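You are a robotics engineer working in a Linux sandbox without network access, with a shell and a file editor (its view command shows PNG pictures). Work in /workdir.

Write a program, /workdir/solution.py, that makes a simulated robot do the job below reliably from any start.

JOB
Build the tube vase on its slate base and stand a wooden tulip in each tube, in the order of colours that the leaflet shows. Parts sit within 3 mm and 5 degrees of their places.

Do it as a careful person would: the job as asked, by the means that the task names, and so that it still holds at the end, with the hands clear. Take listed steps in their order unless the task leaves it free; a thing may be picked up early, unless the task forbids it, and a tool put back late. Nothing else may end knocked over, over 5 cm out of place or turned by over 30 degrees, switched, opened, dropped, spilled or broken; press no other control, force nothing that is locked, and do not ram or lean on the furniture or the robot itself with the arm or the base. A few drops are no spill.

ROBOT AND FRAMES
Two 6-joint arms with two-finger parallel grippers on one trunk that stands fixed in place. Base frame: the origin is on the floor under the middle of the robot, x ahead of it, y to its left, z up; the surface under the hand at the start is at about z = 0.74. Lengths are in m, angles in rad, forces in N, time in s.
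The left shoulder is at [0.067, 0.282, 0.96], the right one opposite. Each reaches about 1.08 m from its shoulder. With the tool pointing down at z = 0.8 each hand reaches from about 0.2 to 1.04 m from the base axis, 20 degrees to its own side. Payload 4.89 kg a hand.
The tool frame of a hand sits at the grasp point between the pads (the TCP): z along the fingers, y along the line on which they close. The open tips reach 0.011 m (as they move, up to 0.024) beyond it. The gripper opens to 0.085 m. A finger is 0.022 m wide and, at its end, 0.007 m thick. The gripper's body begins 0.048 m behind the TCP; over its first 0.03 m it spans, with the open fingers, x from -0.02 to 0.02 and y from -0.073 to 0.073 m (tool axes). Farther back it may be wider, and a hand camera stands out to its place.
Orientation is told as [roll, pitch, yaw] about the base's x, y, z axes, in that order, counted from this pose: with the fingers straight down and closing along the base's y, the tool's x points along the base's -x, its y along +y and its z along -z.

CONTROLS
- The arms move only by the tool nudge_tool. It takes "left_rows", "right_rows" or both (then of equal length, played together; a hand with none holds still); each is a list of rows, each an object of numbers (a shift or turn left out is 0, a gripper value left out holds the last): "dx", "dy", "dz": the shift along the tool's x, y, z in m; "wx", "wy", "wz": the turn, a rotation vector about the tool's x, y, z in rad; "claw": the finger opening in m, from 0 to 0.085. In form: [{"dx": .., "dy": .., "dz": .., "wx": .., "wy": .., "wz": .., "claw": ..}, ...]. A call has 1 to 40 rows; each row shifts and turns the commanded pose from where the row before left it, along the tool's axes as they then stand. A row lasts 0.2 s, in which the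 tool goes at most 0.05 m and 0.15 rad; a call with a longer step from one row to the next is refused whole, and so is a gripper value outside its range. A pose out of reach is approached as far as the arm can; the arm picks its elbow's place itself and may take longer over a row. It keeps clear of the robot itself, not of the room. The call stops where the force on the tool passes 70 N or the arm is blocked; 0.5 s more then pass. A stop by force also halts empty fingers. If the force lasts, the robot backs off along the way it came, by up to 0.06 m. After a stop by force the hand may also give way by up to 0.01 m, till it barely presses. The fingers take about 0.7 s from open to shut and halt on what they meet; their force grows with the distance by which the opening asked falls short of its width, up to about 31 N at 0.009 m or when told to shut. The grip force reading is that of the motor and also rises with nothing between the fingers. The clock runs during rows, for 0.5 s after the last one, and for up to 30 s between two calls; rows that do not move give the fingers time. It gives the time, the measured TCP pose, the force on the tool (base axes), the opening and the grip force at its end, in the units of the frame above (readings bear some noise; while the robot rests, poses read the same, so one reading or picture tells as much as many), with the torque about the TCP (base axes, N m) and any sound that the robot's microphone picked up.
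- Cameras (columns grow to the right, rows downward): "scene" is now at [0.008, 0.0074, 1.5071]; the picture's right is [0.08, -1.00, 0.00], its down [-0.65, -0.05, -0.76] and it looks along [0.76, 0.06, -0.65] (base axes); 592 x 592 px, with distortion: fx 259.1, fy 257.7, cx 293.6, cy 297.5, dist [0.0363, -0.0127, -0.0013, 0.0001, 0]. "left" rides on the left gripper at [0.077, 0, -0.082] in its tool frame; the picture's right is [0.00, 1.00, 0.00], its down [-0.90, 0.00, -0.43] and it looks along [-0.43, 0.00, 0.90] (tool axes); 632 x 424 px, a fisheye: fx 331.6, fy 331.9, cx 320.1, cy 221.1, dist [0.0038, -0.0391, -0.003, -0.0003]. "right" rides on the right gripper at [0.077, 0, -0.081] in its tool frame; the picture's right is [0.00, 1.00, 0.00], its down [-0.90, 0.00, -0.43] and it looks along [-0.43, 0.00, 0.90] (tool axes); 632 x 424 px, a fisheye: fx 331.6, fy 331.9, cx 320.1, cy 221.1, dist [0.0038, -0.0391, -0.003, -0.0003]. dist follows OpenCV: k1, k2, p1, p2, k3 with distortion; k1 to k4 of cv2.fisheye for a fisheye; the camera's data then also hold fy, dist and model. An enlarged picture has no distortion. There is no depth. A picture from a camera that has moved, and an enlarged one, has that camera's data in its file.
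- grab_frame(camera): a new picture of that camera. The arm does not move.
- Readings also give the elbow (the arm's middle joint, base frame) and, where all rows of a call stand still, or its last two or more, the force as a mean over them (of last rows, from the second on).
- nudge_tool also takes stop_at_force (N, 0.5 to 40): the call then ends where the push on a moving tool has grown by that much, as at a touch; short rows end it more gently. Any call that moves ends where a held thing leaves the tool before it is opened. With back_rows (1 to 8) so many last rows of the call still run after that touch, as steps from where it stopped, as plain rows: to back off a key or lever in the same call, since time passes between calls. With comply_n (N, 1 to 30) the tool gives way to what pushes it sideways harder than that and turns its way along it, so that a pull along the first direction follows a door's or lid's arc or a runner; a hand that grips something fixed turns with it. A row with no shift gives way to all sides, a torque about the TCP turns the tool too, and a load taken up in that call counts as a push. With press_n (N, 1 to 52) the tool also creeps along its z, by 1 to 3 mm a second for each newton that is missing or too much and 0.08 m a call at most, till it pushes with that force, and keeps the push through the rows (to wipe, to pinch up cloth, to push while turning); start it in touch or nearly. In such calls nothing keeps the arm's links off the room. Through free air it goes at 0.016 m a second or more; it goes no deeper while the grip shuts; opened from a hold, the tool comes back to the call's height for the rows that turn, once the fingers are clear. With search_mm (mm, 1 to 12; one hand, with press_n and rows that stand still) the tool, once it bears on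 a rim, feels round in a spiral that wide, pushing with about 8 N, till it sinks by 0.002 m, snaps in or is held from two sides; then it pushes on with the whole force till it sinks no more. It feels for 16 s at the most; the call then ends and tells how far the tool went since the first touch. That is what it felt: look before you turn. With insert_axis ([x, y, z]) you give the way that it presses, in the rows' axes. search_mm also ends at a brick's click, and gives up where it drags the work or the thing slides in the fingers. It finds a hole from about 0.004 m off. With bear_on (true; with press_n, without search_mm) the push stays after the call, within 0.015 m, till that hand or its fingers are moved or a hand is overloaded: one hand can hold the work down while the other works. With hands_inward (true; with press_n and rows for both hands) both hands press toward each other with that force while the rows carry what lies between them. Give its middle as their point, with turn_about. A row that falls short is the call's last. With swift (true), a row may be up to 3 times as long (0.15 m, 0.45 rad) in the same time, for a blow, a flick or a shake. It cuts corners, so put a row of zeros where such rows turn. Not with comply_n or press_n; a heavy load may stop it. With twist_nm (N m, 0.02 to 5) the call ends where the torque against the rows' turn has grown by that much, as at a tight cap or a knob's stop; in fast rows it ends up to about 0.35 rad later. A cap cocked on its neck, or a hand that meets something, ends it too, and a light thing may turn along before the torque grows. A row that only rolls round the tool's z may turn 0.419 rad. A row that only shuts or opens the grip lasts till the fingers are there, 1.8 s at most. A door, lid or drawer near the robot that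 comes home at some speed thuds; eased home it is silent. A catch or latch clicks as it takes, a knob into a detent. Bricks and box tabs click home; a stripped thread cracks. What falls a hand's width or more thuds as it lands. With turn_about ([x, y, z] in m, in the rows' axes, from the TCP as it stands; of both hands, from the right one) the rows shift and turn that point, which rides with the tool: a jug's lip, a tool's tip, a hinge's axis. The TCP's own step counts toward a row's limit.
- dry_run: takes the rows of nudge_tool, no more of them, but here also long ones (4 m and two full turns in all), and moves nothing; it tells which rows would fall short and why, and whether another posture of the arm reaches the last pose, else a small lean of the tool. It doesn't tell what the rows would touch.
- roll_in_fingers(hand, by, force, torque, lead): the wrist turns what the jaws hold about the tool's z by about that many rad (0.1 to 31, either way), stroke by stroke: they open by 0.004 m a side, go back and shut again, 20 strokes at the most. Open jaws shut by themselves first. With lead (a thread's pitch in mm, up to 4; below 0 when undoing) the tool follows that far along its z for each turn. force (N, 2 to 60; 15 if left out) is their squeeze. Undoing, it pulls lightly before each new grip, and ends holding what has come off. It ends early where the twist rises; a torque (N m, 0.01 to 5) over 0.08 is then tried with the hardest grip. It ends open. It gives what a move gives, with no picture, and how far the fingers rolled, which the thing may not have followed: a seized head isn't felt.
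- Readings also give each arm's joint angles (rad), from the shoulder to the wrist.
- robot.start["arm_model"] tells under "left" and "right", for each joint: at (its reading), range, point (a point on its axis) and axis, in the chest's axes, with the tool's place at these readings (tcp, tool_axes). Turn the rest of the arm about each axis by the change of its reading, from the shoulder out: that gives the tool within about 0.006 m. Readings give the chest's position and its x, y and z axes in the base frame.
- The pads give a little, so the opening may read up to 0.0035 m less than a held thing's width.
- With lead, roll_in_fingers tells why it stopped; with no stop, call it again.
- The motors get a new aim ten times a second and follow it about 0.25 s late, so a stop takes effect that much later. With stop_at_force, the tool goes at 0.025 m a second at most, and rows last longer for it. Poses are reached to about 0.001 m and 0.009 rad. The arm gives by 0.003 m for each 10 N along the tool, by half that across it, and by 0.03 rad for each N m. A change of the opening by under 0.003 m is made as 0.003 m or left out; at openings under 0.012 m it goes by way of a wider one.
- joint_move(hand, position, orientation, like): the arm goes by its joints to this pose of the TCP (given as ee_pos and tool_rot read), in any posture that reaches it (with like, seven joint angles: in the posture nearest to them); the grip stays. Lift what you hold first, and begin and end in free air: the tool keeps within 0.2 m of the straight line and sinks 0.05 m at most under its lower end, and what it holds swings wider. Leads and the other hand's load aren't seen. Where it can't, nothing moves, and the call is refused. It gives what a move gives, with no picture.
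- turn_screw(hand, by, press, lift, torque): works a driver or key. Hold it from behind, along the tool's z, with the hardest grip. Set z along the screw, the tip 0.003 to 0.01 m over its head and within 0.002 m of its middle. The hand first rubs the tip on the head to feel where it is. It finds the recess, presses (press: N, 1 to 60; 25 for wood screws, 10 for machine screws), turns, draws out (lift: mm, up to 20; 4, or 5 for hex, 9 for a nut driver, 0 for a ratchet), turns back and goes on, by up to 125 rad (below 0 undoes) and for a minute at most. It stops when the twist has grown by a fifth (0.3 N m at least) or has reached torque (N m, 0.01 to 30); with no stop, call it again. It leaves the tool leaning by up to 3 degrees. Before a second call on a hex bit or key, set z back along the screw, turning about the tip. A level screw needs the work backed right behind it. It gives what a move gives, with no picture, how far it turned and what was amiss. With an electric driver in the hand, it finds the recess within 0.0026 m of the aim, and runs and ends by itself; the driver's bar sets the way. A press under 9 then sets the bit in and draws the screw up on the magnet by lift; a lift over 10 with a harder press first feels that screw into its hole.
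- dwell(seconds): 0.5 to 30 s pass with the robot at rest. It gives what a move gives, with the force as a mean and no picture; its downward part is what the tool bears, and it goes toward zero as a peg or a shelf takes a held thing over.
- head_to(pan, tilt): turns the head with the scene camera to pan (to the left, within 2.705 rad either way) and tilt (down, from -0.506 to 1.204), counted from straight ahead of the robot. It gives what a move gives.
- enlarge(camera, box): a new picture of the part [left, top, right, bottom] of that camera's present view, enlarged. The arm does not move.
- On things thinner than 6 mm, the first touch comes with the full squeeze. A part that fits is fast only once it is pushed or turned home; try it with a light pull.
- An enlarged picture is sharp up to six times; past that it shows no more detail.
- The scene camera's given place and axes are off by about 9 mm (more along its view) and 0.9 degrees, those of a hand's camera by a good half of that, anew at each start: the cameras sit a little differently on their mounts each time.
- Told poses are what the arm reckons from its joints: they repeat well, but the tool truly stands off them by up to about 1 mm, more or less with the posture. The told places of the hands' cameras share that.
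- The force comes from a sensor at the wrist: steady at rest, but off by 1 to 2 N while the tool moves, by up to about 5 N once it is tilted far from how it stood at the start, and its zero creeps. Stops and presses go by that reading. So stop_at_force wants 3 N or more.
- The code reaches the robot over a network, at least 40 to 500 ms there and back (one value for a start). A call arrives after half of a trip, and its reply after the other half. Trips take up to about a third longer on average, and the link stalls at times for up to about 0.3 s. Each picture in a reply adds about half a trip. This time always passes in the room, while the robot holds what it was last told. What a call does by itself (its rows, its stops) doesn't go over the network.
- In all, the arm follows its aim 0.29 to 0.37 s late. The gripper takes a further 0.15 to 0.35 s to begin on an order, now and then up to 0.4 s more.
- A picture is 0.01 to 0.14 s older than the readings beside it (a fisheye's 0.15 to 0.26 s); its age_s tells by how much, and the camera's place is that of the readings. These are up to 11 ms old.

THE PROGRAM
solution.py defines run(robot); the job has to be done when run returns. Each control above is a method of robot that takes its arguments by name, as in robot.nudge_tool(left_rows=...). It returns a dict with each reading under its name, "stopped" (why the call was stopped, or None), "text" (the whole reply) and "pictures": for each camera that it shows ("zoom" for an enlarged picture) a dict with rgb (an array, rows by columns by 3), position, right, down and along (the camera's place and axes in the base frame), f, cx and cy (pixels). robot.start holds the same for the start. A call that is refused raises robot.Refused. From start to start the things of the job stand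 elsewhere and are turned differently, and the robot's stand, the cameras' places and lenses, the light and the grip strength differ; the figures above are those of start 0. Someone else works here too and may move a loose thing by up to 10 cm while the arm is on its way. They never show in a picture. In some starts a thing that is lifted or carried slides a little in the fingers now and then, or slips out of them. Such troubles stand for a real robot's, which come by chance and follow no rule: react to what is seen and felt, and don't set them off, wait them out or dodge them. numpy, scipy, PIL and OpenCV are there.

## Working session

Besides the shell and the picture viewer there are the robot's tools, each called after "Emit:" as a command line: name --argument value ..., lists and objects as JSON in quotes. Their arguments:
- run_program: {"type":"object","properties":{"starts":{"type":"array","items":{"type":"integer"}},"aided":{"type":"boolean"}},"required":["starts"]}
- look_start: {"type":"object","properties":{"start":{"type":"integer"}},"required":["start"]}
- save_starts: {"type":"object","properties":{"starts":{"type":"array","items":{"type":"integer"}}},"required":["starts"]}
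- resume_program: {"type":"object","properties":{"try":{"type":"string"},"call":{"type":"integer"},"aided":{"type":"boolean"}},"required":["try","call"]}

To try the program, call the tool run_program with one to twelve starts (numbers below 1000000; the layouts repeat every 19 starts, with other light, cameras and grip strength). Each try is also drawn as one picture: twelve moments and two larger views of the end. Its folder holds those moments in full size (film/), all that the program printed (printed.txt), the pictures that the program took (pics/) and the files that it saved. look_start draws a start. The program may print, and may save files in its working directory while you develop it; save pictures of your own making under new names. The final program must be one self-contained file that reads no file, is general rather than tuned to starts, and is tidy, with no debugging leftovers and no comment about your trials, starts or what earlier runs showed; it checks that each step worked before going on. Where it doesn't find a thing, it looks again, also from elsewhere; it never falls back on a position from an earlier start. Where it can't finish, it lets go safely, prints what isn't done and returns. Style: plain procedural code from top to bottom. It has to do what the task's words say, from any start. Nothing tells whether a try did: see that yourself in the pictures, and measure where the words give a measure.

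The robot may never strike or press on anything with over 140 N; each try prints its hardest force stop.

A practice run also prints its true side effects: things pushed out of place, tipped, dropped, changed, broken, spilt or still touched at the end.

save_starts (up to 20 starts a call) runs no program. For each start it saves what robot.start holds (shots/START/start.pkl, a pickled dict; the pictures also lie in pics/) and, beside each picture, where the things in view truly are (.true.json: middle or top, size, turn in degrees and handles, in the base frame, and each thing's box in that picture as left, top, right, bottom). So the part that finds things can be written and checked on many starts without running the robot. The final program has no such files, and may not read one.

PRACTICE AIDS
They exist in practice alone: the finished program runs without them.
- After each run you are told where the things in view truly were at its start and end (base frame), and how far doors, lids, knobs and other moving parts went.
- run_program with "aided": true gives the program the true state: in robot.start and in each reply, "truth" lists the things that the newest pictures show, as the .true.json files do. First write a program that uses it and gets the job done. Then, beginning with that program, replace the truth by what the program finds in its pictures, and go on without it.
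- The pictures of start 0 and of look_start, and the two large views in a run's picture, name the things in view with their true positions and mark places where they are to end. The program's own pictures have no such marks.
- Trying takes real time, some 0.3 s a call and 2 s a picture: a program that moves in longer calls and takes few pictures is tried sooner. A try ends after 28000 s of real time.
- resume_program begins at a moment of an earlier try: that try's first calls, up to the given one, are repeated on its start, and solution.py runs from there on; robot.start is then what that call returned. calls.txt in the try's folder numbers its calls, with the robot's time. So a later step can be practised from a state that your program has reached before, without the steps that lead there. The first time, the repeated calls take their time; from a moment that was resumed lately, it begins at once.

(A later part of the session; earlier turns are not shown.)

View /workdir/v/a.png

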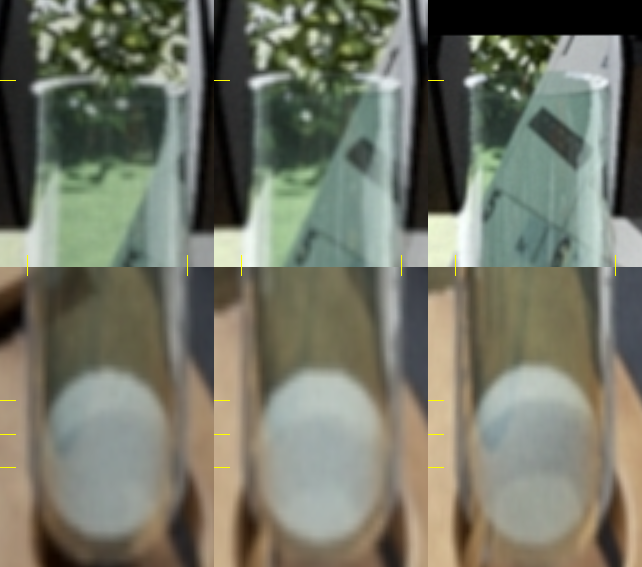

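```bash
cd /workdir && wc -l src/*.py dev/*.py && cat src/10_head.py src/20_shapes.py src/30_vision.py
```

```text
    75 src/10_head.py
   105 src/20_shapes.py
   267 src/30_vision.py
   280 src/40_motion.py
   132 src/50_survey.py
   136 src/55_finders.py
    77 src/58_stock.py
   137 src/60_plan.py
   253 src/70_handle.py
    61 src/80_run.py
    60 dev/base0.py
    21 dev/cal1.py
    14 dev/d1.py
    24 dev/d2.py
    22 dev/d3.py
    15 dev/d4.py
     9 dev/ed.py
    51 dev/ef.py
    10 dev/fin.py
    22 dev/h1.py
    20 dev/h2.py
    39 dev/load.py
    39 dev/log.py
    25 dev/m1.py
    17 dev/m2.py
    25 dev/m3.py
    24 dev/m4.py
     5 dev/m5.py
    11 dev/meas1.py
    16 dev/mk1.py
    19 dev/r1.py
    20 dev/r2.py
    34 dev/rec.py
    11 dev/sheet.py
     9 dev/show.py
     8 dev/show2.py
     9 dev/show3.py
    14 dev/t1.py
    14 dev/t10.py
    16 dev/t11.py
    22 dev/t12.py
    39 dev/t2.py
     6 dev/t3.py
    11 dev/t4.py
    10 dev/t5.py
    16 dev/t6.py
    28 dev/t7.py
    18 dev/t8.py
    15 dev/t9.py
    21 dev/truthstate.py
    11 dev/v1.py
     7 dev/why.py
    52 dev/x1.py
    31 dev/x2.py
    27 dev/x3.py
    42 dev/x4.py
  2502 total
"""Builds the tube vase on its slate base and stands a tulip in each tube.

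Poses are 4 x 4 matrices in the robot's base frame, lengths are in metres. Every part is
found by matching the edges of its shape to enlarged pictures; every move is checked against
the arm's reach and against the parts found so far.
"""
import itertools

import cv2
import numpy as np
from scipy.optimize import least_squares, linear_sum_assignment
from scipy.spatial.transform import Rotation

HANDS = ("left", "right")
OTHER = {"left": "right", "right": "left"}
SIDE = {"left": 1.0, "right": -1.0}
DOWN = np.diag([-1.0, 1.0, -1.0, 1.0])      # the tool's axes with the fingers straight down

state = {}      # the robot, its last readings, and all that is known of cameras and things


class Trouble(Exception):
    """A step did not work; the text says what was seen or felt."""


# ---------------------------------------------------------------------------------------------
# Frames
# ---------------------------------------------------------------------------------------------

def shift(x=0.0, y=0.0, z=0.0):
    pose = np.eye(4)
    pose[:3, 3] = x, y, z
    return pose


def turn(x=0.0, y=0.0, z=0.0):
    """The turn by the rotation vector (x, y, z)."""
    pose = np.eye(4)
    pose[:3, :3] = cv2.Rodrigues(np.array([x, y, z], float))[0]
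    return pose


def step_of(twist):
    return shift(*twist[:3]) @ turn(*twist[3:])


def twist_of(pose):
    return np.r_[pose[:3, 3], Rotation.from_matrix(pose[:3, :3]).as_rotvec()]


def inverse(pose):
    return np.linalg.inv(pose)


def apply(pose, points):
    return np.asarray(points) @ pose[:3, :3].T + pose[:3, 3]


def unit(vectors):
    return vectors / (np.linalg.norm(vectors, axis=-1, keepdims=True) + 1e-12)


def yaw_of(pose):
    return np.arctan2(pose[1, 0], pose[0, 0])


def apart(first, second):
    return np.linalg.norm(first[:3, 3] - second[:3, 3])


def leaning(heading, lean, spin=0.0):
    """Tool axes that point `lean` off straight down toward `heading`, spun about the fingers."""
    return turn(z=heading) @ turn(y=-lean) @ turn(z=spin - heading) @ DOWN


# ---------------------------------------------------------------------------------------------
# The parts of the kit
#
# "edges" holds points on a part's edges with their directions. "boxes" holds its bulk, each as
# middle, half sizes and the radius by which it is rounded in plan. A round part has a "profile"
# of (radius, z) pairs, because its outline depends on where it is seen from.
# ---------------------------------------------------------------------------------------------

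HOLES = 0.048 * np.arange(2, -3, -1)        # along slate and rails, from left to right
SLOT = 0.134                                # from the middle to each slot
SLATE_HEIGHT, RAIL_HEIGHT, BLOCK_HEIGHT = 0.024, 0.012, 0.032
TENON, LOWER_STEP, UPPER_STEP, UPRIGHT_TOP = 0.013, 0.036, 0.096, 0.114
TUBE_RADIUS, BORE, TUBE_LENGTH, TUBE_FLOOR, SOCKET_DEPTH = 0.012, 0.01, 0.138, 0.003, 0.006
STEM_RADIUS, LEAF_FOOT, HEAD_RADIUS, HEAD_MIDDLE = 0.0035, 0.146, 0.0152, 0.224
HEAD = ((0.006, 0.2015), (0.0095, 0.204), (0.0122, 0.209), (0.0142, 0.216), (HEAD_RADIUS, HEAD_MIDDLE), (0.0145, 0.233), (0.013, 0.241))
LEAFLET_LEAN, STRIP, DOT_PITCH = 0.5, (0.151, 0.064), 0.014


def line(start, end, spacing=0.003, trim=0.002):
    start, end = np.array(start, float), np.array(end, float)
    length = np.linalg.norm(end - start)
    along = np.linspace(trim, length - trim, max(2, int(length / spacing)))
    direction = np.tile((end - start) / length, (len(along), 1))
    return np.hstack([start + along[:, None] * direction, direction])


def ring(x, y, z, radius, count=24):
    cos, sin = np.cos(np.arange(count) * 2 * np.pi / count), np.sin(np.arange(count) * 2 * np.pi / count)
    return np.c_[x + radius * cos, y + radius * sin, np.full(count, z), -sin, cos, np.zeros(count)]


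def oblong(x, y, z, width, length, spacing=0.003, trim=0.002):
    corners = [(x + a * width / 2, y + b * length / 2, z) for a, b in ((-1, -1), (1, -1), (1, 1), (-1, 1))]
    return np.vstack([line(corners[i - 1], corners[i], spacing, trim) for i in range(4)])


def plate_shape(width, length, height, marks):
    """A flat part, long along y, with its origin in the middle of its underside."""
    rims = [oblong(0, 0, z, width, length, 0.004, 0.004) for z in (0.0, height)]
    return {"edges": np.vstack(rims + marks), "height": height,
            "boxes": np.array([[0, 0, height / 2, width / 2, length / 2, height / 2, 0]])}


def pierced_shape(width, length, height, slot_width):
    holes = [ring(0, y, height, 0.013) for y in HOLES]
    slots = [oblong(0, y, height, slot_width + 0.0015, 0.0135) for y in (-SLOT, SLOT)]
    return plate_shape(width, length, height, holes + slots)


def upright_shape():
    """The stepped board, wide along x, with its origin in the middle of its lowest shoulder."""
    edges, boxes = [], []
    for half, low, high, cut in ((0.019, -TENON, 0.0, 0.003), (0.029, 0.0, LOWER_STEP, 0.0),
                                 (0.019, LOWER_STEP, UPPER_STEP, 0.002), (0.010, UPPER_STEP, UPRIGHT_TOP, 0.003)):
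        boxes.append([0, 0, (low + high) / 2, half, 0.006, (high - low) / 2, 0])
        bottom, top = (low + cut, high) if low < 0 else (low, high - cut)
        for x, y in itertools.product((-half, half), (-0.006, 0.006)):
            edges.append(line((x, y, bottom), (x, y, top), 0.002, 0.001))
    for inner, outer, z in ((0.0, 0.017, -TENON), (0.02, 0.029, 0.0), (0.02, 0.029, LOWER_STEP),
                            (0.011, 0.018, UPPER_STEP), (0.0, 0.0085, UPRIGHT_TOP)):
        half = 0.006 if 0 <= z <= LOWER_STEP else 0.005
        for side in (-1, 1):
            edges.append(line((side * outer, -half, z), (side * outer, half, z), 0.0015, 0.001))
            edges += [line((side * inner, y, z), (side * outer, y, z), 0.0015, 0.001) for y in (-half, half)]
    return {"edges": np.vstack(edges), "boxes": np.array(boxes)}


def on_leaflet(right, up):
    """A place on the printed sheet, in the frame of the leaflet's foot."""
    return np.array([up * np.sin(LEAFLET_LEAN), -right, up * np.cos(LEAFLET_LEAN)])


def leaflet_shape():
    """The sheet's rim, the grid of its eight panels, and the strip that shows the vase from above."""
    ends = [((-0.21, up), (0.21, up)) for up in (0.0, 0.297)] + [((right, 0.0), (right, 0.297)) for right in (-0.21, 0.21)]
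    ends += [((-0.2, up), (0.2, up)) for up in (0.139, 0.268)] + [((right, 0.008), (right, 0.268)) for right in (-0.1, 0.0, 0.1)]
    edges = [line(on_leaflet(*a), on_leaflet(*b), 0.008) for a, b in ends]
    strip = [on_leaflet(STRIP[0] + a * 0.0455, STRIP[1] + b * 0.013) for a, b in ((-1, -1), (1, -1), (1, 1), (-1, 1))]
    edges += [line(strip[i - 1], strip[i], 0.002) for i in range(4)]
    boxes = [[*on_leaflet(0, up) + (0.03, 0, 0), 0.042, 0.21, 0.019, 0] for up in np.arange(0.02, 0.29, 0.037)]
    return {"edges": np.vstack(edges), "boxes": np.array(boxes), "clear": True}


BLOCK_HOLES = [(0.041, y) for y in HOLES]
BLOCK_SLOTS = [(-0.032, 0.06), (-0.032, -0.02)]

SHAPES = {
    "slate": pierced_shape(0.09, 0.312, SLATE_HEIGHT, 0.04),
    "wide rail": pierced_shape(0.056, 0.308, RAIL_HEIGHT, 0.038),
    "narrow rail": pierced_shape(0.042, 0.308, RAIL_HEIGHT, 0.02),
    "block": plate_shape(0.136, 0.24, BLOCK_HEIGHT, [ring(x, y, BLOCK_HEIGHT, 0.013) for x, y in BLOCK_HOLES]),
    "upright": upright_shape(),
    "leaflet": leaflet_shape(),
    "tube": {"edges": np.vstack([ring(0, 0, z, radius, 36) for radius, z in
                                 ((0.0115, 0.001), (BORE, TUBE_FLOOR), (BORE, TUBE_LENGTH), (TUBE_RADIUS, TUBE_LENGTH))]),
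             "profile": [((TUBE_RADIUS, 0.003), (TUBE_RADIUS, TUBE_LENGTH), 0.005), ((BORE, 0.005), (BORE, TUBE_LENGTH), 0.012)],
             "boxes": np.array([[0, 0, TUBE_LENGTH / 2, 0, 0, TUBE_LENGTH / 2, TUBE_RADIUS]]), "clear": True},
    "tulip": {"edges": ring(0, 0, 0.0005, STEM_RADIUS - 0.0003, 16),
              "profile": [((STEM_RADIUS, 0.002), (STEM_RADIUS, 0.2), 0.004), *((low, high, 0.0012) for low, high in zip(HEAD, HEAD[1:]))],
              "boxes": np.array([[0, 0, 0.1, 0, 0, 0.1, STEM_RADIUS], [0, 0, 0.225, 0, 0, 0.024, 0.016]])},
    "rest": {"boxes": np.array([[0, 0, 0.004, 0.112, 0.127, 0.004, 0], [-0.076, 0, 0.016, 0.005, 0.127, 0.016, 0],
                                [0.098, 0, 0.011, 0.005, 0.127, 0.011, 0]])},
}


# ---------------------------------------------------------------------------------------------
# Pictures
# ---------------------------------------------------------------------------------------------

def told_pose(picture):
    pose = shift(*picture["position"])
    u, _, v = np.linalg.svd(np.array([picture["right"], picture["down"], picture["along"]]).T)
    pose[:3, :3] = u @ v
    return pose


def camera_pose(picture):
    """Where the camera truly was: its told pose, corrected for how it sits on its mount."""
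    return picture["told"] @ state["correction"][picture["camera"]]


def to_pixels(picture, points):
    local = apply(inverse(camera_pose(picture)), points)
    return local[..., :2] / np.maximum(local[..., 2:], 1e-3) * picture["f"] + (picture["cx"], picture["cy"])


def in_view(picture, pixels, border=3):
    return ((pixels > border) & (pixels < np.array(picture["rgb"].shape[1::-1]) - 1 - border)).all(axis=-1)


def sample(image, pixels):
    """The image's values at any array of pixel places; zero outside it."""
    flat = pixels.reshape(-1, 2).astype(np.float32)
    grid = np.pad(flat, ((0, -len(flat) % 1024), (0, 0))).reshape(-1, 1024, 2)
    values = cv2.remap(image, grid, None, cv2.INTER_LINEAR).reshape(-1, *image.shape[2:])
    return values[:len(flat)].reshape(pixels.shape[:-1] + image.shape[2:])


def photograph(camera, points):
    """An enlarged picture that takes in these points."""
    lens = state["lens"][camera]
    pose = told_pose(lens) if camera == "scene" else tool_pose(camera) @ state["mount"][camera]
    local = apply(inverse(pose @ state["correction"][camera]), points)
    radius = np.hypot(local[:, 0], local[:, 1]) + 1e-9
    off_axis = np.arctan2(radius, local[:, 2])
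    spread = np.tan(np.minimum(off_axis, 1.2)) if camera == "scene" else off_axis
    pixels = local[:, :2] * (spread / radius)[:, None] * lens["f"] + (lens["cx"], lens["cy"])
    size = np.array(lens["rgb"].shape[1::-1])
    low = np.clip(pixels.min(axis=0), 0, size - 40)
    high = np.clip(pixels.max(axis=0), low + 40, size)
    picture = state["robot"].enlarge(camera=camera, box=[int(v) for v in (*low, *high)])["pictures"]["zoom"]
    picture.update(camera=camera, told=told_pose(picture), cover=covering_boxes(camera))
    picture["image"] = cv2.GaussianBlur(picture["rgb"].astype(np.float32), (0, 0), 0.7)
    return picture


def around(middle, radius):
    """Six points at this distance round a place."""
    return np.asarray(middle) + radius * np.vstack([np.eye(3), -np.eye(3)])


def corners_of(kind, pose, margin=0.0):
    boxes = SHAPES[kind]["boxes"]
    halves = boxes[:, 3:6] + boxes[:, 6:] * (1, 1, 0) + margin
    signs = np.array(list(itertools.product((-1, 1), repeat=3)))
    return apply(pose, (boxes[:, None, :3] + halves[:, None] * signs).reshape(-1, 3))


def placed_boxes(kind, pose):
    """A thing's bulk as a list of (pose, half sizes, rounding)."""
    return [(pose @ shift(*box[:3]), box[3:6], box[6]) for box in SHAPES[kind]["boxes"]]


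def covering_boxes(camera, hands=HANDS):
    """The grippers and arms as they now stand, for what they hide from this camera."""
    boxes = []
    for hand in hands:
        tool, gap = tool_pose(hand), finger_gap(hand)
        tips = finger_reach(gap)
        for side in (-1, 1):
            boxes.append((tool @ shift(0, side * (gap / 2 + 0.004), tips - 0.019), np.array([0.012, 0.0055, 0.021]), 0))
            boxes.append((tool @ shift(0, side * (gap / 2 + 0.016), tips - 0.05), np.array([0.015, 0.018, 0.016]), 0))
        boxes.append((tool @ shift(z=-0.075), np.array([0.02, 0.045 + gap / 3, 0.026]), 0))
        if hand != camera:
            boxes.append((tool @ shift(z=-0.16), np.array([0.0, 0.0, 0.075]), 0.05))
            boxes.append((tool @ shift(0.07, 0, -0.097), np.array([0.035, 0.018, 0.022]), 0))
            boxes += [(shift(*ball[:3]), np.full(3, 0.048), 0) for ball in arm_balls(hand, tool[None])[0][0]]
    return boxes


def hidden(eye, points, boxes):
    """Which of the points lie behind one of the boxes, seen from the eye."""
    result = np.zeros(len(points), bool)
    for pose, half, rounding in boxes:
        back = inverse(pose)
        half = half + np.array([0.7, 0.7, 0.0]) * rounding - 0.0004
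        start = apply(back, eye)
        rays = apply(back, points) - start + 1e-9
        first, second = (-half - start) / rays, (half - start) / rays
        enter, leave = np.minimum(first, second).max(axis=1), np.maximum(first, second).min(axis=1)
        result |= (enter < leave) & (enter < 1) & (leave > 0)
    return result


def edges_facing(kind, eye):
    """The edge points of a shape that can be seen from an eye in its own frame."""
    shape = SHAPES[kind]
    edges = shape["edges"]
    for (*ends, spacing), side in itertools.product(shape.get("profile", ()), (-1, 1)):
        (radius, z), (widening, rise) = ends[0], np.subtract(ends[1], ends[0])
        grazing = (radius + (eye[2] - z) * widening / rise) / np.hypot(eye[0], eye[1])
        if abs(grazing) < 1:
            bearing = np.arctan2(eye[1], eye[0]) + side * np.arccos(grazing)
            flank = [(radius * np.cos(bearing), radius * np.sin(bearing), z) for radius, z in ends]
            edges = np.vstack([edges, line(*flank, spacing, 0.0006)])
    if "profile" in shape or shape.get("clear"):
        return edges
    return edges[~hidden(eye, edges[:, :3], placed_boxes(kind, np.eye(4)))]


def visible_edges(picture, kind, pose, cover=()):
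    """Points and directions, in the base frame, of a thing's edges that this picture should show."""
    eye = camera_pose(picture)[:3, 3]
    edges = edges_facing(kind, apply(inverse(pose), eye))
    points, directions = apply(pose, edges[:, :3]), edges[:, 3:] @ pose[:3, :3].T
    keep = in_view(picture, to_pixels(picture, points)) & ~hidden(eye, points, picture["cover"] + list(cover))
    return points[keep], directions[keep]


# ---------------------------------------------------------------------------------------------
# Matching a shape to pictures
# ---------------------------------------------------------------------------------------------

def edge_field(image, blur):
    """The direction of the edges as (cos, sin) of twice their angle; faint edges count almost as strong ones."""
    lifted = np.sqrt(image + 6.0)
    dx = cv2.Sobel(lifted, cv2.CV_32F, 1, 0) / 8
    dy = cv2.Sobel(lifted, cv2.CV_32F, 0, 1) / 8
    xx, yy, xy = (dx * dx).sum(axis=2), (dy * dy).sum(axis=2), (dx * dy).sum(axis=2)
    strength = xx + yy
    field = np.dstack([yy - xx, -2 * xy]) / (strength + max(0.004, 6 * np.median(strength)))[..., None]
    return cv2.GaussianBlur(field, (0, 0), blur) - cv2.GaussianBlur(field, (0, 0), 2.5 * blur + 2)


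def likeness(picture, kind, guess, poses, tolerance, cover=()):
    """For each of many poses near a guess, how well the shape's edges lie on the picture's."""
    points, directions = visible_edges(picture, kind, guess, cover)
    if len(points) < 20:
        return np.zeros(len(poses))
    pick = slice(None, None, 1 + len(points) // 220)
    points, directions = points[pick].astype(np.float32), directions[pick].astype(np.float32)
    distance = np.median(apply(inverse(camera_pose(picture)), points)[:, 2])
    blur = round(max(0.8, tolerance * picture["f"] / distance) * 2) / 2
    if ("field", blur) not in picture:
        picture["field", blur] = edge_field(picture["image"], blur)
    scores = []
    for batch in np.array_split(poses, 1 + len(poses) // 2000):
        to_camera = (inverse(camera_pose(picture)) @ batch @ inverse(guess)).astype(np.float32)
        axes = to_camera[:, :3, :3].transpose(0, 2, 1)
        local, along = points @ axes + to_camera[:, None, :3, 3], directions @ axes
        flat = local[..., :2] / np.maximum(local[..., 2:], 1e-3)
        x, y = np.moveaxis(along[..., :2] - flat * along[..., 2:], -1, 0)
        field = sample(picture["field", blur], flat * picture["f"] + (picture["cx"], picture["cy"]))
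        scores.append(((field[..., 0] * (x * x - y * y) + field[..., 1] * 2 * x * y) / (x * x + y * y + 1e-9)).mean(axis=1))
    return np.concatenate(scores)


def search(pictures, kind, pose, pivot, ranges, tolerance, cover=()):
    """The best of a grid of poses round `pose`; `ranges` gives the reach along and about the pivot's axes."""
    lever = np.linalg.norm(corners_of(kind, inverse(pivot) @ pose), axis=1).max()
    steps = 1.6 * tolerance * np.array([1, 1, 1, 1 / lever, 1 / lever, 1 / lever])
    axes = [np.arange(-int(r / s), int(r / s) + 1) * s for r, s in zip(ranges, steps)]
    twists = np.stack(np.meshgrid(*axes, indexing="ij"), axis=-1).reshape(-1, 6)
    moves = np.tile(np.eye(4), (len(twists), 1, 1))
    moves[:, :3, 3], moves[:, :3, :3] = twists[:, :3], Rotation.from_rotvec(twists[:, 3:]).as_matrix()
    poses = pivot @ moves @ inverse(pivot) @ pose
    scores = sum(likeness(picture, kind, pose, poses, tolerance, cover) for picture in pictures)
    return poses[np.argmax(scores)]


def edge_offsets(picture, kind, pose, reach, cover):
    """For each visible edge point: the point, the way across the edge, and how far the pictured edge lies that way."""
    points, directions = visible_edges(picture, kind, pose, cover)
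    if len(points) < 10:
        return np.zeros((0, 3)), np.zeros((0, 3)), np.zeros(0), np.zeros(0)
    camera = camera_pose(picture)
    local, along = apply(inverse(camera), points), directions @ camera[:3, :3]
    flat = local[:, :2] / local[:, 2:]
    tangent = unit(along[:, :2] - flat * along[:, 2:])
    normal = tangent[:, ::-1] * (-1, 1)
    pixel_size = local[:, 2] / picture["f"]
    span = max(1.5, reach / np.median(pixel_size))
    across = np.arange(-np.ceil(span) - 1.5, np.ceil(span) + 1.6, 0.5)
    places = (flat * picture["f"] + (picture["cx"], picture["cy"]))[:, None] + across[:, None] * normal[:, None]
    profile = np.sqrt(sum(sample(picture["image"], places + o * tangent[:, None]) for o in (-2, -1, 0, 1, 2)) / 5 + 6)
    slope = np.linalg.norm(profile[:, 2:] - profile[:, :-2], axis=2)
    before, here, after, across = slope[:, :-2], slope[:, 1:-1], slope[:, 2:], across[2:-2]
    merit = here * (here >= before) * (here > after) * np.exp(-0.5 * (across / span) ** 2)
    best = np.arange(len(points)), merit.argmax(axis=1)
    found = across[best[1]] + 0.25 * (before - after)[best] / np.minimum((before - 2 * here + after)[best], -1e-6)
    trust = (merit[best] > 0) * here[best] ** 2 / (here[best] ** 2 + 0.1 ** 2)
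    ways = unit(np.c_[normal, -(normal * flat).sum(axis=1)])
    offsets = np.where(trust > 0, found, 0) * pixel_size * np.hypot(ways[:, 0], ways[:, 1])
    return points, ways @ camera[:3, :3].T, offsets, trust


def refine(pictures, kind, pose, pivot, slack, cover=(), reaches=(0.003, 0.002, 0.0013, 0.001, 0.001)):
    """Fits the pose to the edges; `slack` is how far it may stray along and about the pivot's axes.

    Gives the pose, the share of the edges that it explains, and the fit's information matrix.
    """
    back, total = inverse(pivot), np.zeros(6)
    stiffness = np.diag(1 / np.maximum(slack, 1e-6) ** 2)
    share, information = 0.0, np.zeros((6, 6))
    for reach in reaches:
        parts = [edge_offsets(picture, kind, pose, reach, cover) for picture in pictures]
        points, ways, offsets, trust = (np.concatenate(part) for part in zip(*parts))
        if len(points) < 20:
            return pose, 0.0, information
        ways = ways @ pivot[:3, :3]
        jacobian = np.hstack([ways, np.cross(apply(back, points), ways)])
        change = np.zeros(6)
        for scale in (reach / 2, reach / 3, reach / 3):
            weights = trust / (1 + ((offsets - jacobian @ change) / scale) ** 2) / 0.001 ** 2
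            information = jacobian.T @ (jacobian * weights[:, None])
            change = np.linalg.solve(information + stiffness, jacobian.T @ (weights * offsets) - stiffness @ total)
        total += change
        pose = pivot @ step_of(change) @ back @ pose
        share = np.mean(trust * (np.abs(offsets - jacobian @ change) < 0.0006))
    return pose, share, information


def top_view(picture, middle, height, radius, cell):
    """The level plane at this height, as seen from above, with x along the rows and y along the columns."""
    offsets = np.arange(-int(radius / cell), int(radius / cell) + 1) * cell
    x, y = np.meshgrid(middle[0] + offsets, middle[1] + offsets, indexing="ij")
    points = np.dstack([x, y, np.full_like(x, height)])
    pixels = to_pixels(picture, points)
    fineness = cell * picture["f"] / np.linalg.norm(camera_pose(picture)[:3, 3] - (*middle[:2], height))
    image = cv2.GaussianBlur(picture["image"], (0, 0), max(0.3, 0.35 * fineness))
    return sample(image, pixels), in_view(picture, pixels), points


def scan(picture, kind, middle, radius, yaws, skip=()):
    """The likeliest pose of a flat part within `radius` of a place, at one of these yaws, but not on the `skip` boxes."""
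    shape, cell = SHAPES[kind], 0.002
    edges = shape["edges"][np.abs(shape["edges"][:, 2] - shape["height"]) < 1e-6]
    image, inside, points = top_view(picture, middle, state["table"] + shape["height"], radius + 0.17, cell)
    field = edge_field(np.where(inside[..., None], image, picture["image"].mean(axis=(0, 1))), 0.9)
    eye = camera_pose(picture)[:3, 3]
    free = ~hidden(eye, 2 * points.reshape(-1, 3) - eye, skip).reshape(inside.shape)
    field *= cv2.erode((inside & free).astype(np.float32), np.ones((5, 5)))[..., None]
    size = (cv2.getOptimalDFTSize(len(field)),) * 2
    spectra = [np.fft.rfft2(field[..., k], size) for k in range(2)]
    near = np.linalg.norm(points[..., :2] - middle[:2], axis=2) < radius
    best = (-1.0, None)
    for yaw in yaws:
        spin = turn(z=yaw)
        cells = tuple(np.round(apply(spin, edges[:, :3])[:, :2] / cell).astype(int).T)
        along = edges[:, 3:] @ spin[:3, :3].T
        total = 0
        for spectrum, values in zip(spectra, (along[:, 1] ** 2 - along[:, 0] ** 2, 2 * along[:, 0] * along[:, 1])):
            pattern = np.zeros(size, np.float32)
            np.add.at(pattern, cells, values / len(edges))
            total = total + spectrum * np.conj(np.fft.rfft2(pattern))
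        scores = np.fft.irfft2(total, size)[:len(field), :len(field)] * near
        at = np.unravel_index(scores.argmax(), scores.shape)
        if scores[at] > best[0]:
            best = (scores[at], shift(*points[at][:2], state["table"]) @ spin)
    return best[1]
```

```bash
cd /workdir && cat src/40_motion.py src/50_survey.py
```

```text
# ---------------------------------------------------------------------------------------------
# The arms: reach and clearance
# ---------------------------------------------------------------------------------------------

UPPER_ARM, FOREARM, WRIST_OFFSET, WRIST_LINK, TOOL_LENGTH = 0.425, 0.392, 0.1333, 0.1, 0.242
MAX_SPAN = 0.807        # from the shoulder to the forearm's end, with the elbow still a little bent


def tool_pose(hand):
    pose = shift(*state["readings"][hand + "_ee_pos"])
    pose[:3, :3] = Rotation.from_euler("xyz", state["readings"][hand + "_tool_rot"]).as_matrix()
    return pose @ DOWN


def finger_gap(hand):
    return state["readings"][hand + "_finger_gap"]


def finger_reach(gap):
    """How far the tips stand out beyond the tool's point; they swing forward as they close."""
    return np.sqrt(0.0575 ** 2 - (gap / 2 - 0.0057) ** 2) - 0.033


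def gripper_balls(gap):
    """The gripper and its camera as balls (x, y, z, radius) in the tool's frame, with some room added."""
    half, tips = gap / 2, finger_reach(gap)
    balls = [(0, 0, z, 0.048) for z in (-0.105, -0.14, -0.175, -0.21)] + [(0.083, 0, -0.093, 0.033), (0.055, 0, -0.11, 0.024)]
    for x, y in itertools.product((-1, 1), repeat=2):
        balls += [(x * 0.007, y * (half + 0.004), tips - z, 0.0048) for z in (0.004, 0.012, 0.02, 0.028, 0.035)]
        balls += [(x * 0.005, y * (half + 0.011), tips - 0.04, 0.014), (x * 0.005, y * (half + 0.021), tips - 0.054, 0.015),
                  (x * 0.008, y * (half / 2 + 0.008), -0.06, 0.016), (x * 0.005, y * (0.05 + half / 4), -0.066, 0.019),
                  (x * 0.005, y * (0.046 + half / 4), -0.088, 0.021)]
    return np.array(balls)


def part_balls(kind):
    """A part's bulk as balls in its own frame."""
    balls = []
    for *middle, a, b, c, rounding in SHAPES[kind]["boxes"]:
        half = np.array([a + rounding, b + rounding, c])
        radius = half.min()
        axes = [np.linspace(radius - h, h - radius, 1 + int(np.ceil((h - radius) / 0.011 - 1e-6))) for h in half]
        balls += [(*(np.array(middle) + at), radius + 0.001) for at in itertools.product(*axes)]
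    return np.array(balls)


def arm_balls(hand, poses):
    """For each tool pose, the arm as balls, and the strain of that posture: 0 is easy, 1 is at a limit."""
    shoulder, fingers = state["shoulder"][hand], poses[:, :3, 2]
    wrist = poses[:, :3, 3] - TOOL_LENGTH * fingers
    x, y, _ = (wrist - shoulder).T
    pan = np.arctan2(y, x) + SIDE[hand] * np.arcsin(np.minimum(1, WRIST_OFFSET / np.hypot(x, y)))
    across = np.c_[-np.sin(pan), np.cos(pan), np.zeros(len(pan))]
    link = unit(np.cross(fingers, across))
    bend = wrist - WRIST_LINK * link
    end = bend + SIDE[hand] * WRIST_OFFSET * across
    span = np.linalg.norm(end - shoulder, axis=1, keepdims=True)
    toward = (end - shoulder) / span
    part = np.minimum((span ** 2 + UPPER_ARM ** 2 - FOREARM ** 2) / (2 * span), UPPER_ARM)
    elbow = shoulder + part * toward + np.sqrt(UPPER_ARM ** 2 - part ** 2) * np.cross(toward, across)
    roll = np.arccos(np.clip(-(poses[:, :3, 0] * link).sum(axis=1), -1, 1))
    strain = np.max([(span[:, 0] - 0.76) / (MAX_SPAN - 0.76), (0.36 - span[:, 0]) / 0.08, (roll - 2.0) / 0.7,
                     (np.abs((fingers * across).sum(axis=1)) - 0.7) / 0.2, (-link[:, 2] - 0.6) / 0.25, np.zeros(len(pan))], axis=0)
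    centres = [wrist, wrist - 0.015 * fingers, (wrist + bend) / 2, bend - 0.015 * link, (bend + end) / 2, end + SIDE[hand] * 0.008 * across]
    centres += [end + k * (elbow - end) for k in (0.15, 0.3, 0.45, 0.6, 0.8, 1.0)]
    return np.concatenate([np.stack(centres, axis=1), np.full((len(pan), len(centres), 1), 0.062)], axis=2), strain


def obstacles(ignore=(), arm=None, later=()):
    """The room, the things on the table and perhaps an arm (as it is, and with its tool at `later` poses), as boxes."""
    table = state["table"] + (0.0 if state["surveyed"] else 0.16)
    boxes = [(shift(1.1, -0.5, table - 0.2), np.array([0.65, 1.5, 0.2]), 0),
             (shift(0.5, state["left bound"] + 0.2, 1.0), np.array([1.5, 0.2, 1.0]), 0), *state["backdrop"]]
    for name, thing in state["things"].items():
        if name not in ignore and thing["pose"] is not None:
            sway = 0.005 if thing["kind"] == "tulip" and name in state["places"] else 0.0
            boxes += [(pose, half, rounding + sway * rounding / 0.016) for pose, half, rounding in placed_boxes(thing["kind"], thing["pose"])]
    for tool in [tool_pose(arm), *later] if arm else ():
        boxes += [(tool @ shift(0.015, 0, -0.1), np.array([0.115, 0.1, 0.15]), 0)]
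        boxes += [(shift(*ball[:3]), np.array([0, 0, 0.08]), 0.085) for ball in arm_balls(arm, tool[None])[0][0]]
    return [np.array(column) for column in zip(*boxes)]


def gaps_to(centres, radii, boxes):
    """The gaps between balls and boxes, with the boxes along the first axis."""
    poses, halves, roundings = boxes
    outside = np.maximum(np.abs((centres.reshape(-1, 3) - poses[:, None, :3, 3]) @ poses[:, :3, :3]) - halves[:, None], 0)
    level = np.maximum(np.hypot(outside[..., 0], outside[..., 1]) - roundings[:, None], 0)
    return np.hypot(level, outside[..., 2]).reshape(len(poses), *centres.shape[:-1]) - radii


def crowding(hand, poses, balls, boxes, room=0.015):
    """A cost for passing through these tool poses: infinite if one is out of reach or touches something."""
    poses = np.asarray(poses)
    arm, strain = arm_balls(hand, poses)
    if strain.max() > 1:
        return np.inf
    carried = balls[:, :3] @ poses[:, :3, :3].transpose(0, 2, 1) + poses[:, None, :3, 3]
    cost = strain.max() ** 2
    for centres, radii, space in ((carried, balls[:, 3], room), (arm[..., :3], arm[0, :, 3], 0.03)):
        middles = centres.mean(axis=1)
        spread = (np.linalg.norm(centres - middles[:, None], axis=2) + radii).max()
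        near = gaps_to(middles, spread, boxes).min(axis=1) < space
        gaps = gaps_to(centres, radii, [column[near] for column in boxes]).min(axis=2)
        if (gaps < 0).any():
            return np.inf
        tight = np.maximum(0, 1 - gaps / space) ** 2
        cost += (tight.max(axis=1) + tight.mean(axis=1)).sum() / 2
    return cost


# ---------------------------------------------------------------------------------------------
# The arms: moves
# ---------------------------------------------------------------------------------------------

def lean_and_spin(pose):
    fingers = pose[:3, 2]
    lean = unit(np.array([fingers[1], -fingers[0], 0.0])) * np.arccos(np.clip(-fingers[2], -1, 1))
    return lean, yaw_of(turn(*-lean) @ pose @ DOWN)


def between(start, goal, shares):
    """Poses along the straight way; the spin never goes round by the back, where the wrist has its stop."""
    shares = np.asarray(shares, float)[:, None]
    (lean_0, spin_0), (lean_1, spin_1) = lean_and_spin(start), lean_and_spin(goal)
    leans = Rotation.from_rotvec(lean_0 + shares * (lean_1 - lean_0))
    spins = Rotation.from_rotvec((spin_0 + shares * (spin_1 - spin_0)) * np.array([0, 0, 1]))
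    poses = np.tile(np.eye(4), (len(shares), 1, 1))
    poses[:, :3, :3] = (leans * spins).as_matrix() @ DOWN[:3, :3]
    poses[:, :3, 3] = start[:3, 3] + shares * (goal[:3, 3] - start[:3, 3])
    return poses


def angle_between(start, goal):
    (lean_0, spin_0), (lean_1, spin_1) = lean_and_spin(start), lean_and_spin(goal)
    lean, spin = np.linalg.norm(lean_1 - lean_0), abs(spin_1 - spin_0)
    return np.sqrt(lean ** 2 + spin ** 2 + 1.5 * lean * spin)


def way_through(stops, spacing=0.015):
    """Closely spaced poses on the way through these stops."""
    counts = [2 + int(max(apart(a, b), 0.15 * angle_between(a, b)) / spacing) for a, b in zip(stops, stops[1:])]
    return np.concatenate([between(a, b, np.linspace(0, 1, n)) for a, b, n in zip(stops, stops[1:], counts)])


def play(hand, poses, rest=1, gap=None, **options):
    """Sends the tool through these poses, a row for each. Gives True if no stop ended the move."""
    rows = []
    for before, after in zip([state["aim"][hand], *poses], poses):
        rows.append(dict(zip(("dx", "dy", "dz", "wx", "wy", "wz"), map(float, twist_of(inverse(before) @ after)))))
    rows += [{"dx": 0.0} for _ in range(rest)]
    if gap is not None:
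        rows[0]["claw"] = float(gap)
    for first in range(0, len(rows), 40):
        state["readings"] = state["robot"].nudge_tool(**{hand + "_rows": rows[first:first + 40]}, **options)
        if state["readings"]["stopped"]:
            state["aim"][hand] = tool_pose(hand)
            return False
    if len(poses):
        state["aim"][hand] = poses[-1]
    return True


def miss_of(hand, goal):
    miss = twist_of(inverse(goal) @ tool_pose(hand))
    return np.linalg.norm(miss[:3]), np.linalg.norm(miss[3:])


def move(hand, stops, gap=None, pace=1.0):
    """Moves through free air by straight lines, easing in and out of each stop."""
    poses = []
    for start, goal in zip([state["aim"][hand], *stops], stops):
        count = 1 + int(1.6 * max(apart(start, goal) / 0.048, angle_between(start, goal) / 0.14) / pace)
        times = np.arange(1, count + 1) / count
        poses += list(between(start, goal, times - 0.6 * np.sin(2 * np.pi * times) / (2 * np.pi)))
    if not play(hand, poses, gap=gap):
        raise Trouble(f"the {hand} hand was stopped: {state['readings']['stopped']}")
    distance, angle = miss_of(hand, stops[-1])
    if distance > 0.003 or angle > 0.02:
        state["aim"][hand] = tool_pose(hand)
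        log('astray', distance, angle)
    if distance > 0.015 or angle > 0.08:
        raise Trouble(f"the {hand} hand fell short of where it was sent")


def settle(hand, goal):
    """Moves a short way, and works off what the readings show to be left."""
    for attempt in range(4):
        move(hand, [goal], pace=0.6)
        distance, angle = miss_of(hand, goal)
        if distance < 0.0004 and angle < 0.003:
            return
        if attempt < 3:
            state["aim"][hand] = tool_pose(hand)


def feel(hand, poses, force):
    """Creeps through these poses. Gives True if it got to the last without being pushed back by this force."""
    return play(hand, poses, rest=0, stop_at_force=force)


def set_fingers(hand, gap):
    play(hand, [], rest=3, gap=gap)


def carried_balls(hand, gap=None):
    """The gripper's balls together with those of what it holds, which may have slid down in the fingers."""
    balls = gripper_balls(max(finger_gap(hand), gap or 0.0))
    if state["held"][hand]:
        name, hold = state["held"][hand]
        load = part_balls(state["things"][name]["kind"])
        balls = np.vstack([balls, *(np.c_[apply(hold @ shift(z=slide), load[:, :3]), load[:, 3]] for slide in (0.0, -0.02))])
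    return balls


def route(hand, goal, gap=None):
    """The stops of the best free way to the goal: straight, or up, over and down. None if there is none."""
    start, balls, boxes = state["aim"][hand], carried_balls(hand, gap), obstacles(arm=OTHER[hand])
    ways = [[goal]]
    top = max(start[2, 3], goal[2, 3])
    for rise, pull_start, pull_goal in itertools.product((0.0, 0.04, 0.09, 0.15, 0.21), (0.0, 0.06, 0.14), (0.0, 0.06, 0.14)):
        vias = []
        for pose, pull in ((start, pull_start), (goal, pull_goal)):
            inward = pull * unit(state["shoulder"][hand][:2] - pose[:2, 3])
            vias.append(shift(*inward, top + rise - pose[2, 3]) @ pose)
        ways.append([via for via, end in zip(vias, (start, goal)) if apart(via, end) > 0.001] + [goal])
    best, least = None, np.inf
    lengths = [sum(apart(a, b) + 0.03 for a, b in zip([start, *way], way)) for way in ways]
    for index in np.argsort(lengths):
        if 2 * lengths[index] >= least:
            break
        poses = way_through([start, *ways[index]], 0.02)
        away = np.linalg.norm(poses[:, :3, 3] - start[:3, 3], axis=1) > 0.012
        away[-1] = True
        cost = 2 * lengths[index] + crowding(hand, poses[away], balls, boxes, room=0.03)
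        if cost < least:
            best, least = ways[index], cost
    return best


def travel(hand, goal, gap=None):
    stops = route(hand, goal, gap)
    if stops is None:
        raise Trouble(f"the {hand} hand has no free way to {np.round(goal[:3, 3], 3)}")
    move(hand, stops, gap, 0.8 if state["held"][hand] else 1.0)


def lookout(hand):
    """The pose in which a hand overlooks the table and hides none of it from the scene camera."""
    place, heading, lean = {"left": ((0.38, -0.13, 0.5), -0.3, 0.3), "right": ((0.36, -0.08, 0.36), 0.7, 0.55)}[hand]
    return shift(*np.add((*state["shoulder"][hand][:2], state["table"]), place)) @ leaning(heading, lean, heading)


def park(hand):
    """Takes the hand back to its lookout, after the other hand if that is in the way."""
    if apart(lookout(hand), state["aim"][hand]) > 0.01:
        for mover in (hand,) if route(hand, lookout(hand), 0.085) else (OTHER[hand], hand):
            travel(mover, lookout(mover), None if state["held"][mover] else 0.085)


def looking(hand, target, distance, axes, aside=0.0):
    """The tool's pose, with these axes, in which the hand's camera sees a place from this far, ahead or aside."""
    seen = state["mount"][hand][:3, 3] + distance * unit(np.array([-0.2, aside, 1.0]))
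    return shift(*target - axes[:3, :3] @ seen) @ axes


def view(hand, target, distance, heading=0.0, lean=0.0, spin=0.0):
    """Brings the hand's camera to look at a place, leaning further outward where the reach asks for it."""
    outward = unit(np.asarray(target[:2]) - state["shoulder"][hand][:2])
    for extra, farther in itertools.product((0.0, 0.15, 0.3, 0.45, 0.6, 0.8), (0.0, 0.05)):
        x, y = lean * np.array([np.cos(heading), np.sin(heading)]) + extra * outward
        pose = looking(hand, target, distance + farther, leaning(np.arctan2(y, x), np.hypot(x, y), spin))
        if crowding(hand, [pose], gripper_balls(0.085), obstacles(arm=OTHER[hand])) < 0.9:
            stops = route(hand, pose, 0.085)
            if stops is not None:
                move(hand, stops, 0.085)
                return True
    return False


# ---------------------------------------------------------------------------------------------
# Finding the flat parts and calibrating the cameras on them
# ---------------------------------------------------------------------------------------------

FLAT = ("wide rail", "narrow rail", "slate", "block")
ON_TABLE = np.array([0.02, 0.02, 0.0003, 0.001, 0.001, 0.1])


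def pose_of(name):
    return state["things"][name]["pose"]


def note(name, kind, pose):
    state["things"][name] = {"kind": kind, "pose": pose}


def boxes_of(names):
    return [box for name in names if pose_of(name) is not None
            for box in placed_boxes(state["things"][name]["kind"], pose_of(name))]


def all_but(*names):
    """The boxes of all other things that one cannot see through."""
    return boxes_of(name for name, thing in state["things"].items()
                    if name not in names and not SHAPES[thing["kind"]].get("clear") and thing["kind"] != "rest")


def begin(robot):
    start = robot.start
    state.clear()
    state.update({"robot": robot, "readings": start, "table": 0.74, "things": {}, "surveyed": False,
                  "held": {hand: None for hand in HANDS}, "backdrop": [], "places": {}, "last seen": {}, "lens": dict(start["pictures"]),
                  "correction": {camera: np.eye(4) for camera in ("scene", *HANDS)}})
    state["aim"] = {hand: tool_pose(hand) for hand in HANDS}
    state["mount"] = {hand: inverse(tool_pose(hand)) @ told_pose(start["pictures"][hand]) for hand in HANDS}
    state["shoulder"] = {hand: np.add(start["chest position"], start["arm_model"][hand]["point"][0]) for hand in HANDS}
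    arm = arm_balls("left", tool_pose("left")[None])[0][0]
    state["left bound"] = max(state["shoulder"]["left"][1] + 0.13, (arm[:, 1] + arm[:, 3]).max() + 0.01)


def turn_head(pan, tilt):
    state["robot"].head_to(pan=pan, tilt=tilt)
    state["lens"]["scene"] = state["robot"].grab_frame(camera="scene")["pictures"]["scene"]


def fit_alone(picture, kind, guess, cover):
    """Fits a flat part to one picture whose camera is not calibrated yet, and so may be nearer or farther."""
    toward = unit(camera_pose(picture)[:3, 3] - guess[:3, 3])
    trials = [shift(*step * toward) @ guess for step in np.arange(-0.032, 0.033, 0.008)]
    trials = [search([picture], kind, trial, trial, (0.008, 0.008, 0, 0, 0, 0.035), 0.0015, cover) for trial in trials]
    pose = trials[np.argmax(likeness(picture, kind, guess, np.array(trials), 0.0015, cover))]
    return refine([picture], kind, pose, pose, np.array([0.02, 0.02, 0.02, 0.015, 0.02, 0.1]), cover)


def find_flat_parts():
    """A first, rough look for the slate, the rails and the block, by the scene camera and else by a hand's."""
    looks = [("scene", 0.0, 0.45), ("scene", -0.2, 0.35), ("scene", 0.15, 0.35), ("right", -0.15, 0.35), ("left", 0.1, 0.35)]
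    for camera, aside, width in looks:
        place = np.array([0.75, aside - 0.05, state["table"]])
        if camera != "scene":
            view(camera, place, 0.45, lean=0.3)
        picture = photograph(camera, patch(place, width * 0.7, width, 0.0))
        if camera != "scene":
            park(camera)
        while missing := [kind for kind in FLAT if kind not in state["things"]]:
            poses = [scan(picture, kind, place, 0.42, np.radians(np.arange(-90, 270 if kind == "block" else 90, 2)), all_but()) for kind in missing]
            shares = [fit_alone(picture, kind, pose, all_but())[1] for kind, pose in zip(missing, poses)]
            log('flat', missing, shares)
            best = np.argmax(shares)
            if shares[best] < 0.42:
                break
            note(missing[best], missing[best], poses[best])
        else:
            return
    raise Trouble("not found: " + ", ".join(missing))


def sightings_in(picture, rough):
    """The flat parts as this one picture shows them: name, pose before the camera, and weights for its error."""
    found = []
    for name in FLAT:
        pose = pose_of(name)
        if in_view(picture, to_pixels(picture, corners_of(name, pose))).mean() < 0.7:
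            continue
        if rough:
            guess = scan(picture, name, pose[:3, 3], 0.07, yaw_of(pose) + np.radians(np.arange(-6, 7, 2)))
            pose, share, information = fit_alone(picture, name, guess, ())
        else:
            pose, share, information = refine([picture], name, pose, pose, np.array([3, 3, 3, 2, 4, 10]) / 1000, all_but(name))
        if share > 0.45:
            error = inverse(information + np.eye(6)) + np.diag([0.0004] * 3 + [0.0015] * 3) ** 2
            found.append((picture, name, inverse(camera_pose(picture)) @ pose, np.linalg.cholesky(inverse(error)).T))
    return found


def calibrate(sightings):
    """Solves for how each camera sits on its mount, for the table's height and for the flat parts' poses."""
    cameras = list(state["correction"])

    def unpack(values):
        corrections = {camera: step_of(values[6 * i:6 * i + 6]) for i, camera in enumerate(cameras)}
        poses = {name: shift(x, y, values[18]) @ turn(z=yaw) for name, (x, y, yaw) in zip(FLAT, values[19:].reshape(-1, 3))}
        return corrections, poses

    def misfits(values):
        corrections, poses = unpack(values)
        errors = [weights @ twist_of(inverse(picture["told"] @ corrections[picture["camera"]] @ seen) @ poses[name])
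                  for picture, name, seen, weights in sightings]
        usual = np.r_[[0.015] * 3, [0.025] * 3, ([0.008] * 3 + [0.015] * 3) * 2]
        return np.r_[np.ravel(errors), values[:18] / usual, (values[18] - 0.74) / 0.002]

    values = np.concatenate([twist_of(state["correction"][camera]) for camera in cameras] + [[state["table"]]]
                            + [[*pose_of(name)[:2, 3], yaw_of(pose_of(name))] for name in FLAT])
    for loss in ("soft_l1", "cauchy"):
        values = least_squares(misfits, values, loss=loss, f_scale=2.0, x_scale=0.001).x
    state["correction"], poses = unpack(values)
    state["table"] = values[18]
    for name in FLAT:
        note(name, name, poses[name])
    return np.abs(misfits(values)[:6 * len(sightings)]).reshape(-1, 6).max(axis=1) < 6


def calibration_views(hand):
    """Pictures of the rails and the slate with the wrist turned and leant in different ways."""
    pictures, inward = [], -SIDE[hand] * np.pi / 2
    for distance, heading, lean, spin in ((0.34, 0.0, 0.1, 0.0), (0.3, 0.0, 0.0, inward), (0.36, inward, 0.5, inward),
                                          (0.36, inward, 0.45, -inward), (0.3, 0.0, 0.0, -inward), (0.38, 0.0, 0.6, 0.0)):
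        middle = np.mean([pose_of(name)[:3, 3] for name in ("slate", "narrow rail")], axis=0)
        if view(hand, middle, distance, heading, lean, spin):
            near = [name for name in FLAT[:3] if np.linalg.norm(pose_of(name)[:3, 3] - middle) < 0.2]
            pictures.append(photograph(hand, np.vstack([corners_of(name, pose_of(name), 0.015) for name in near])))
    return pictures
```

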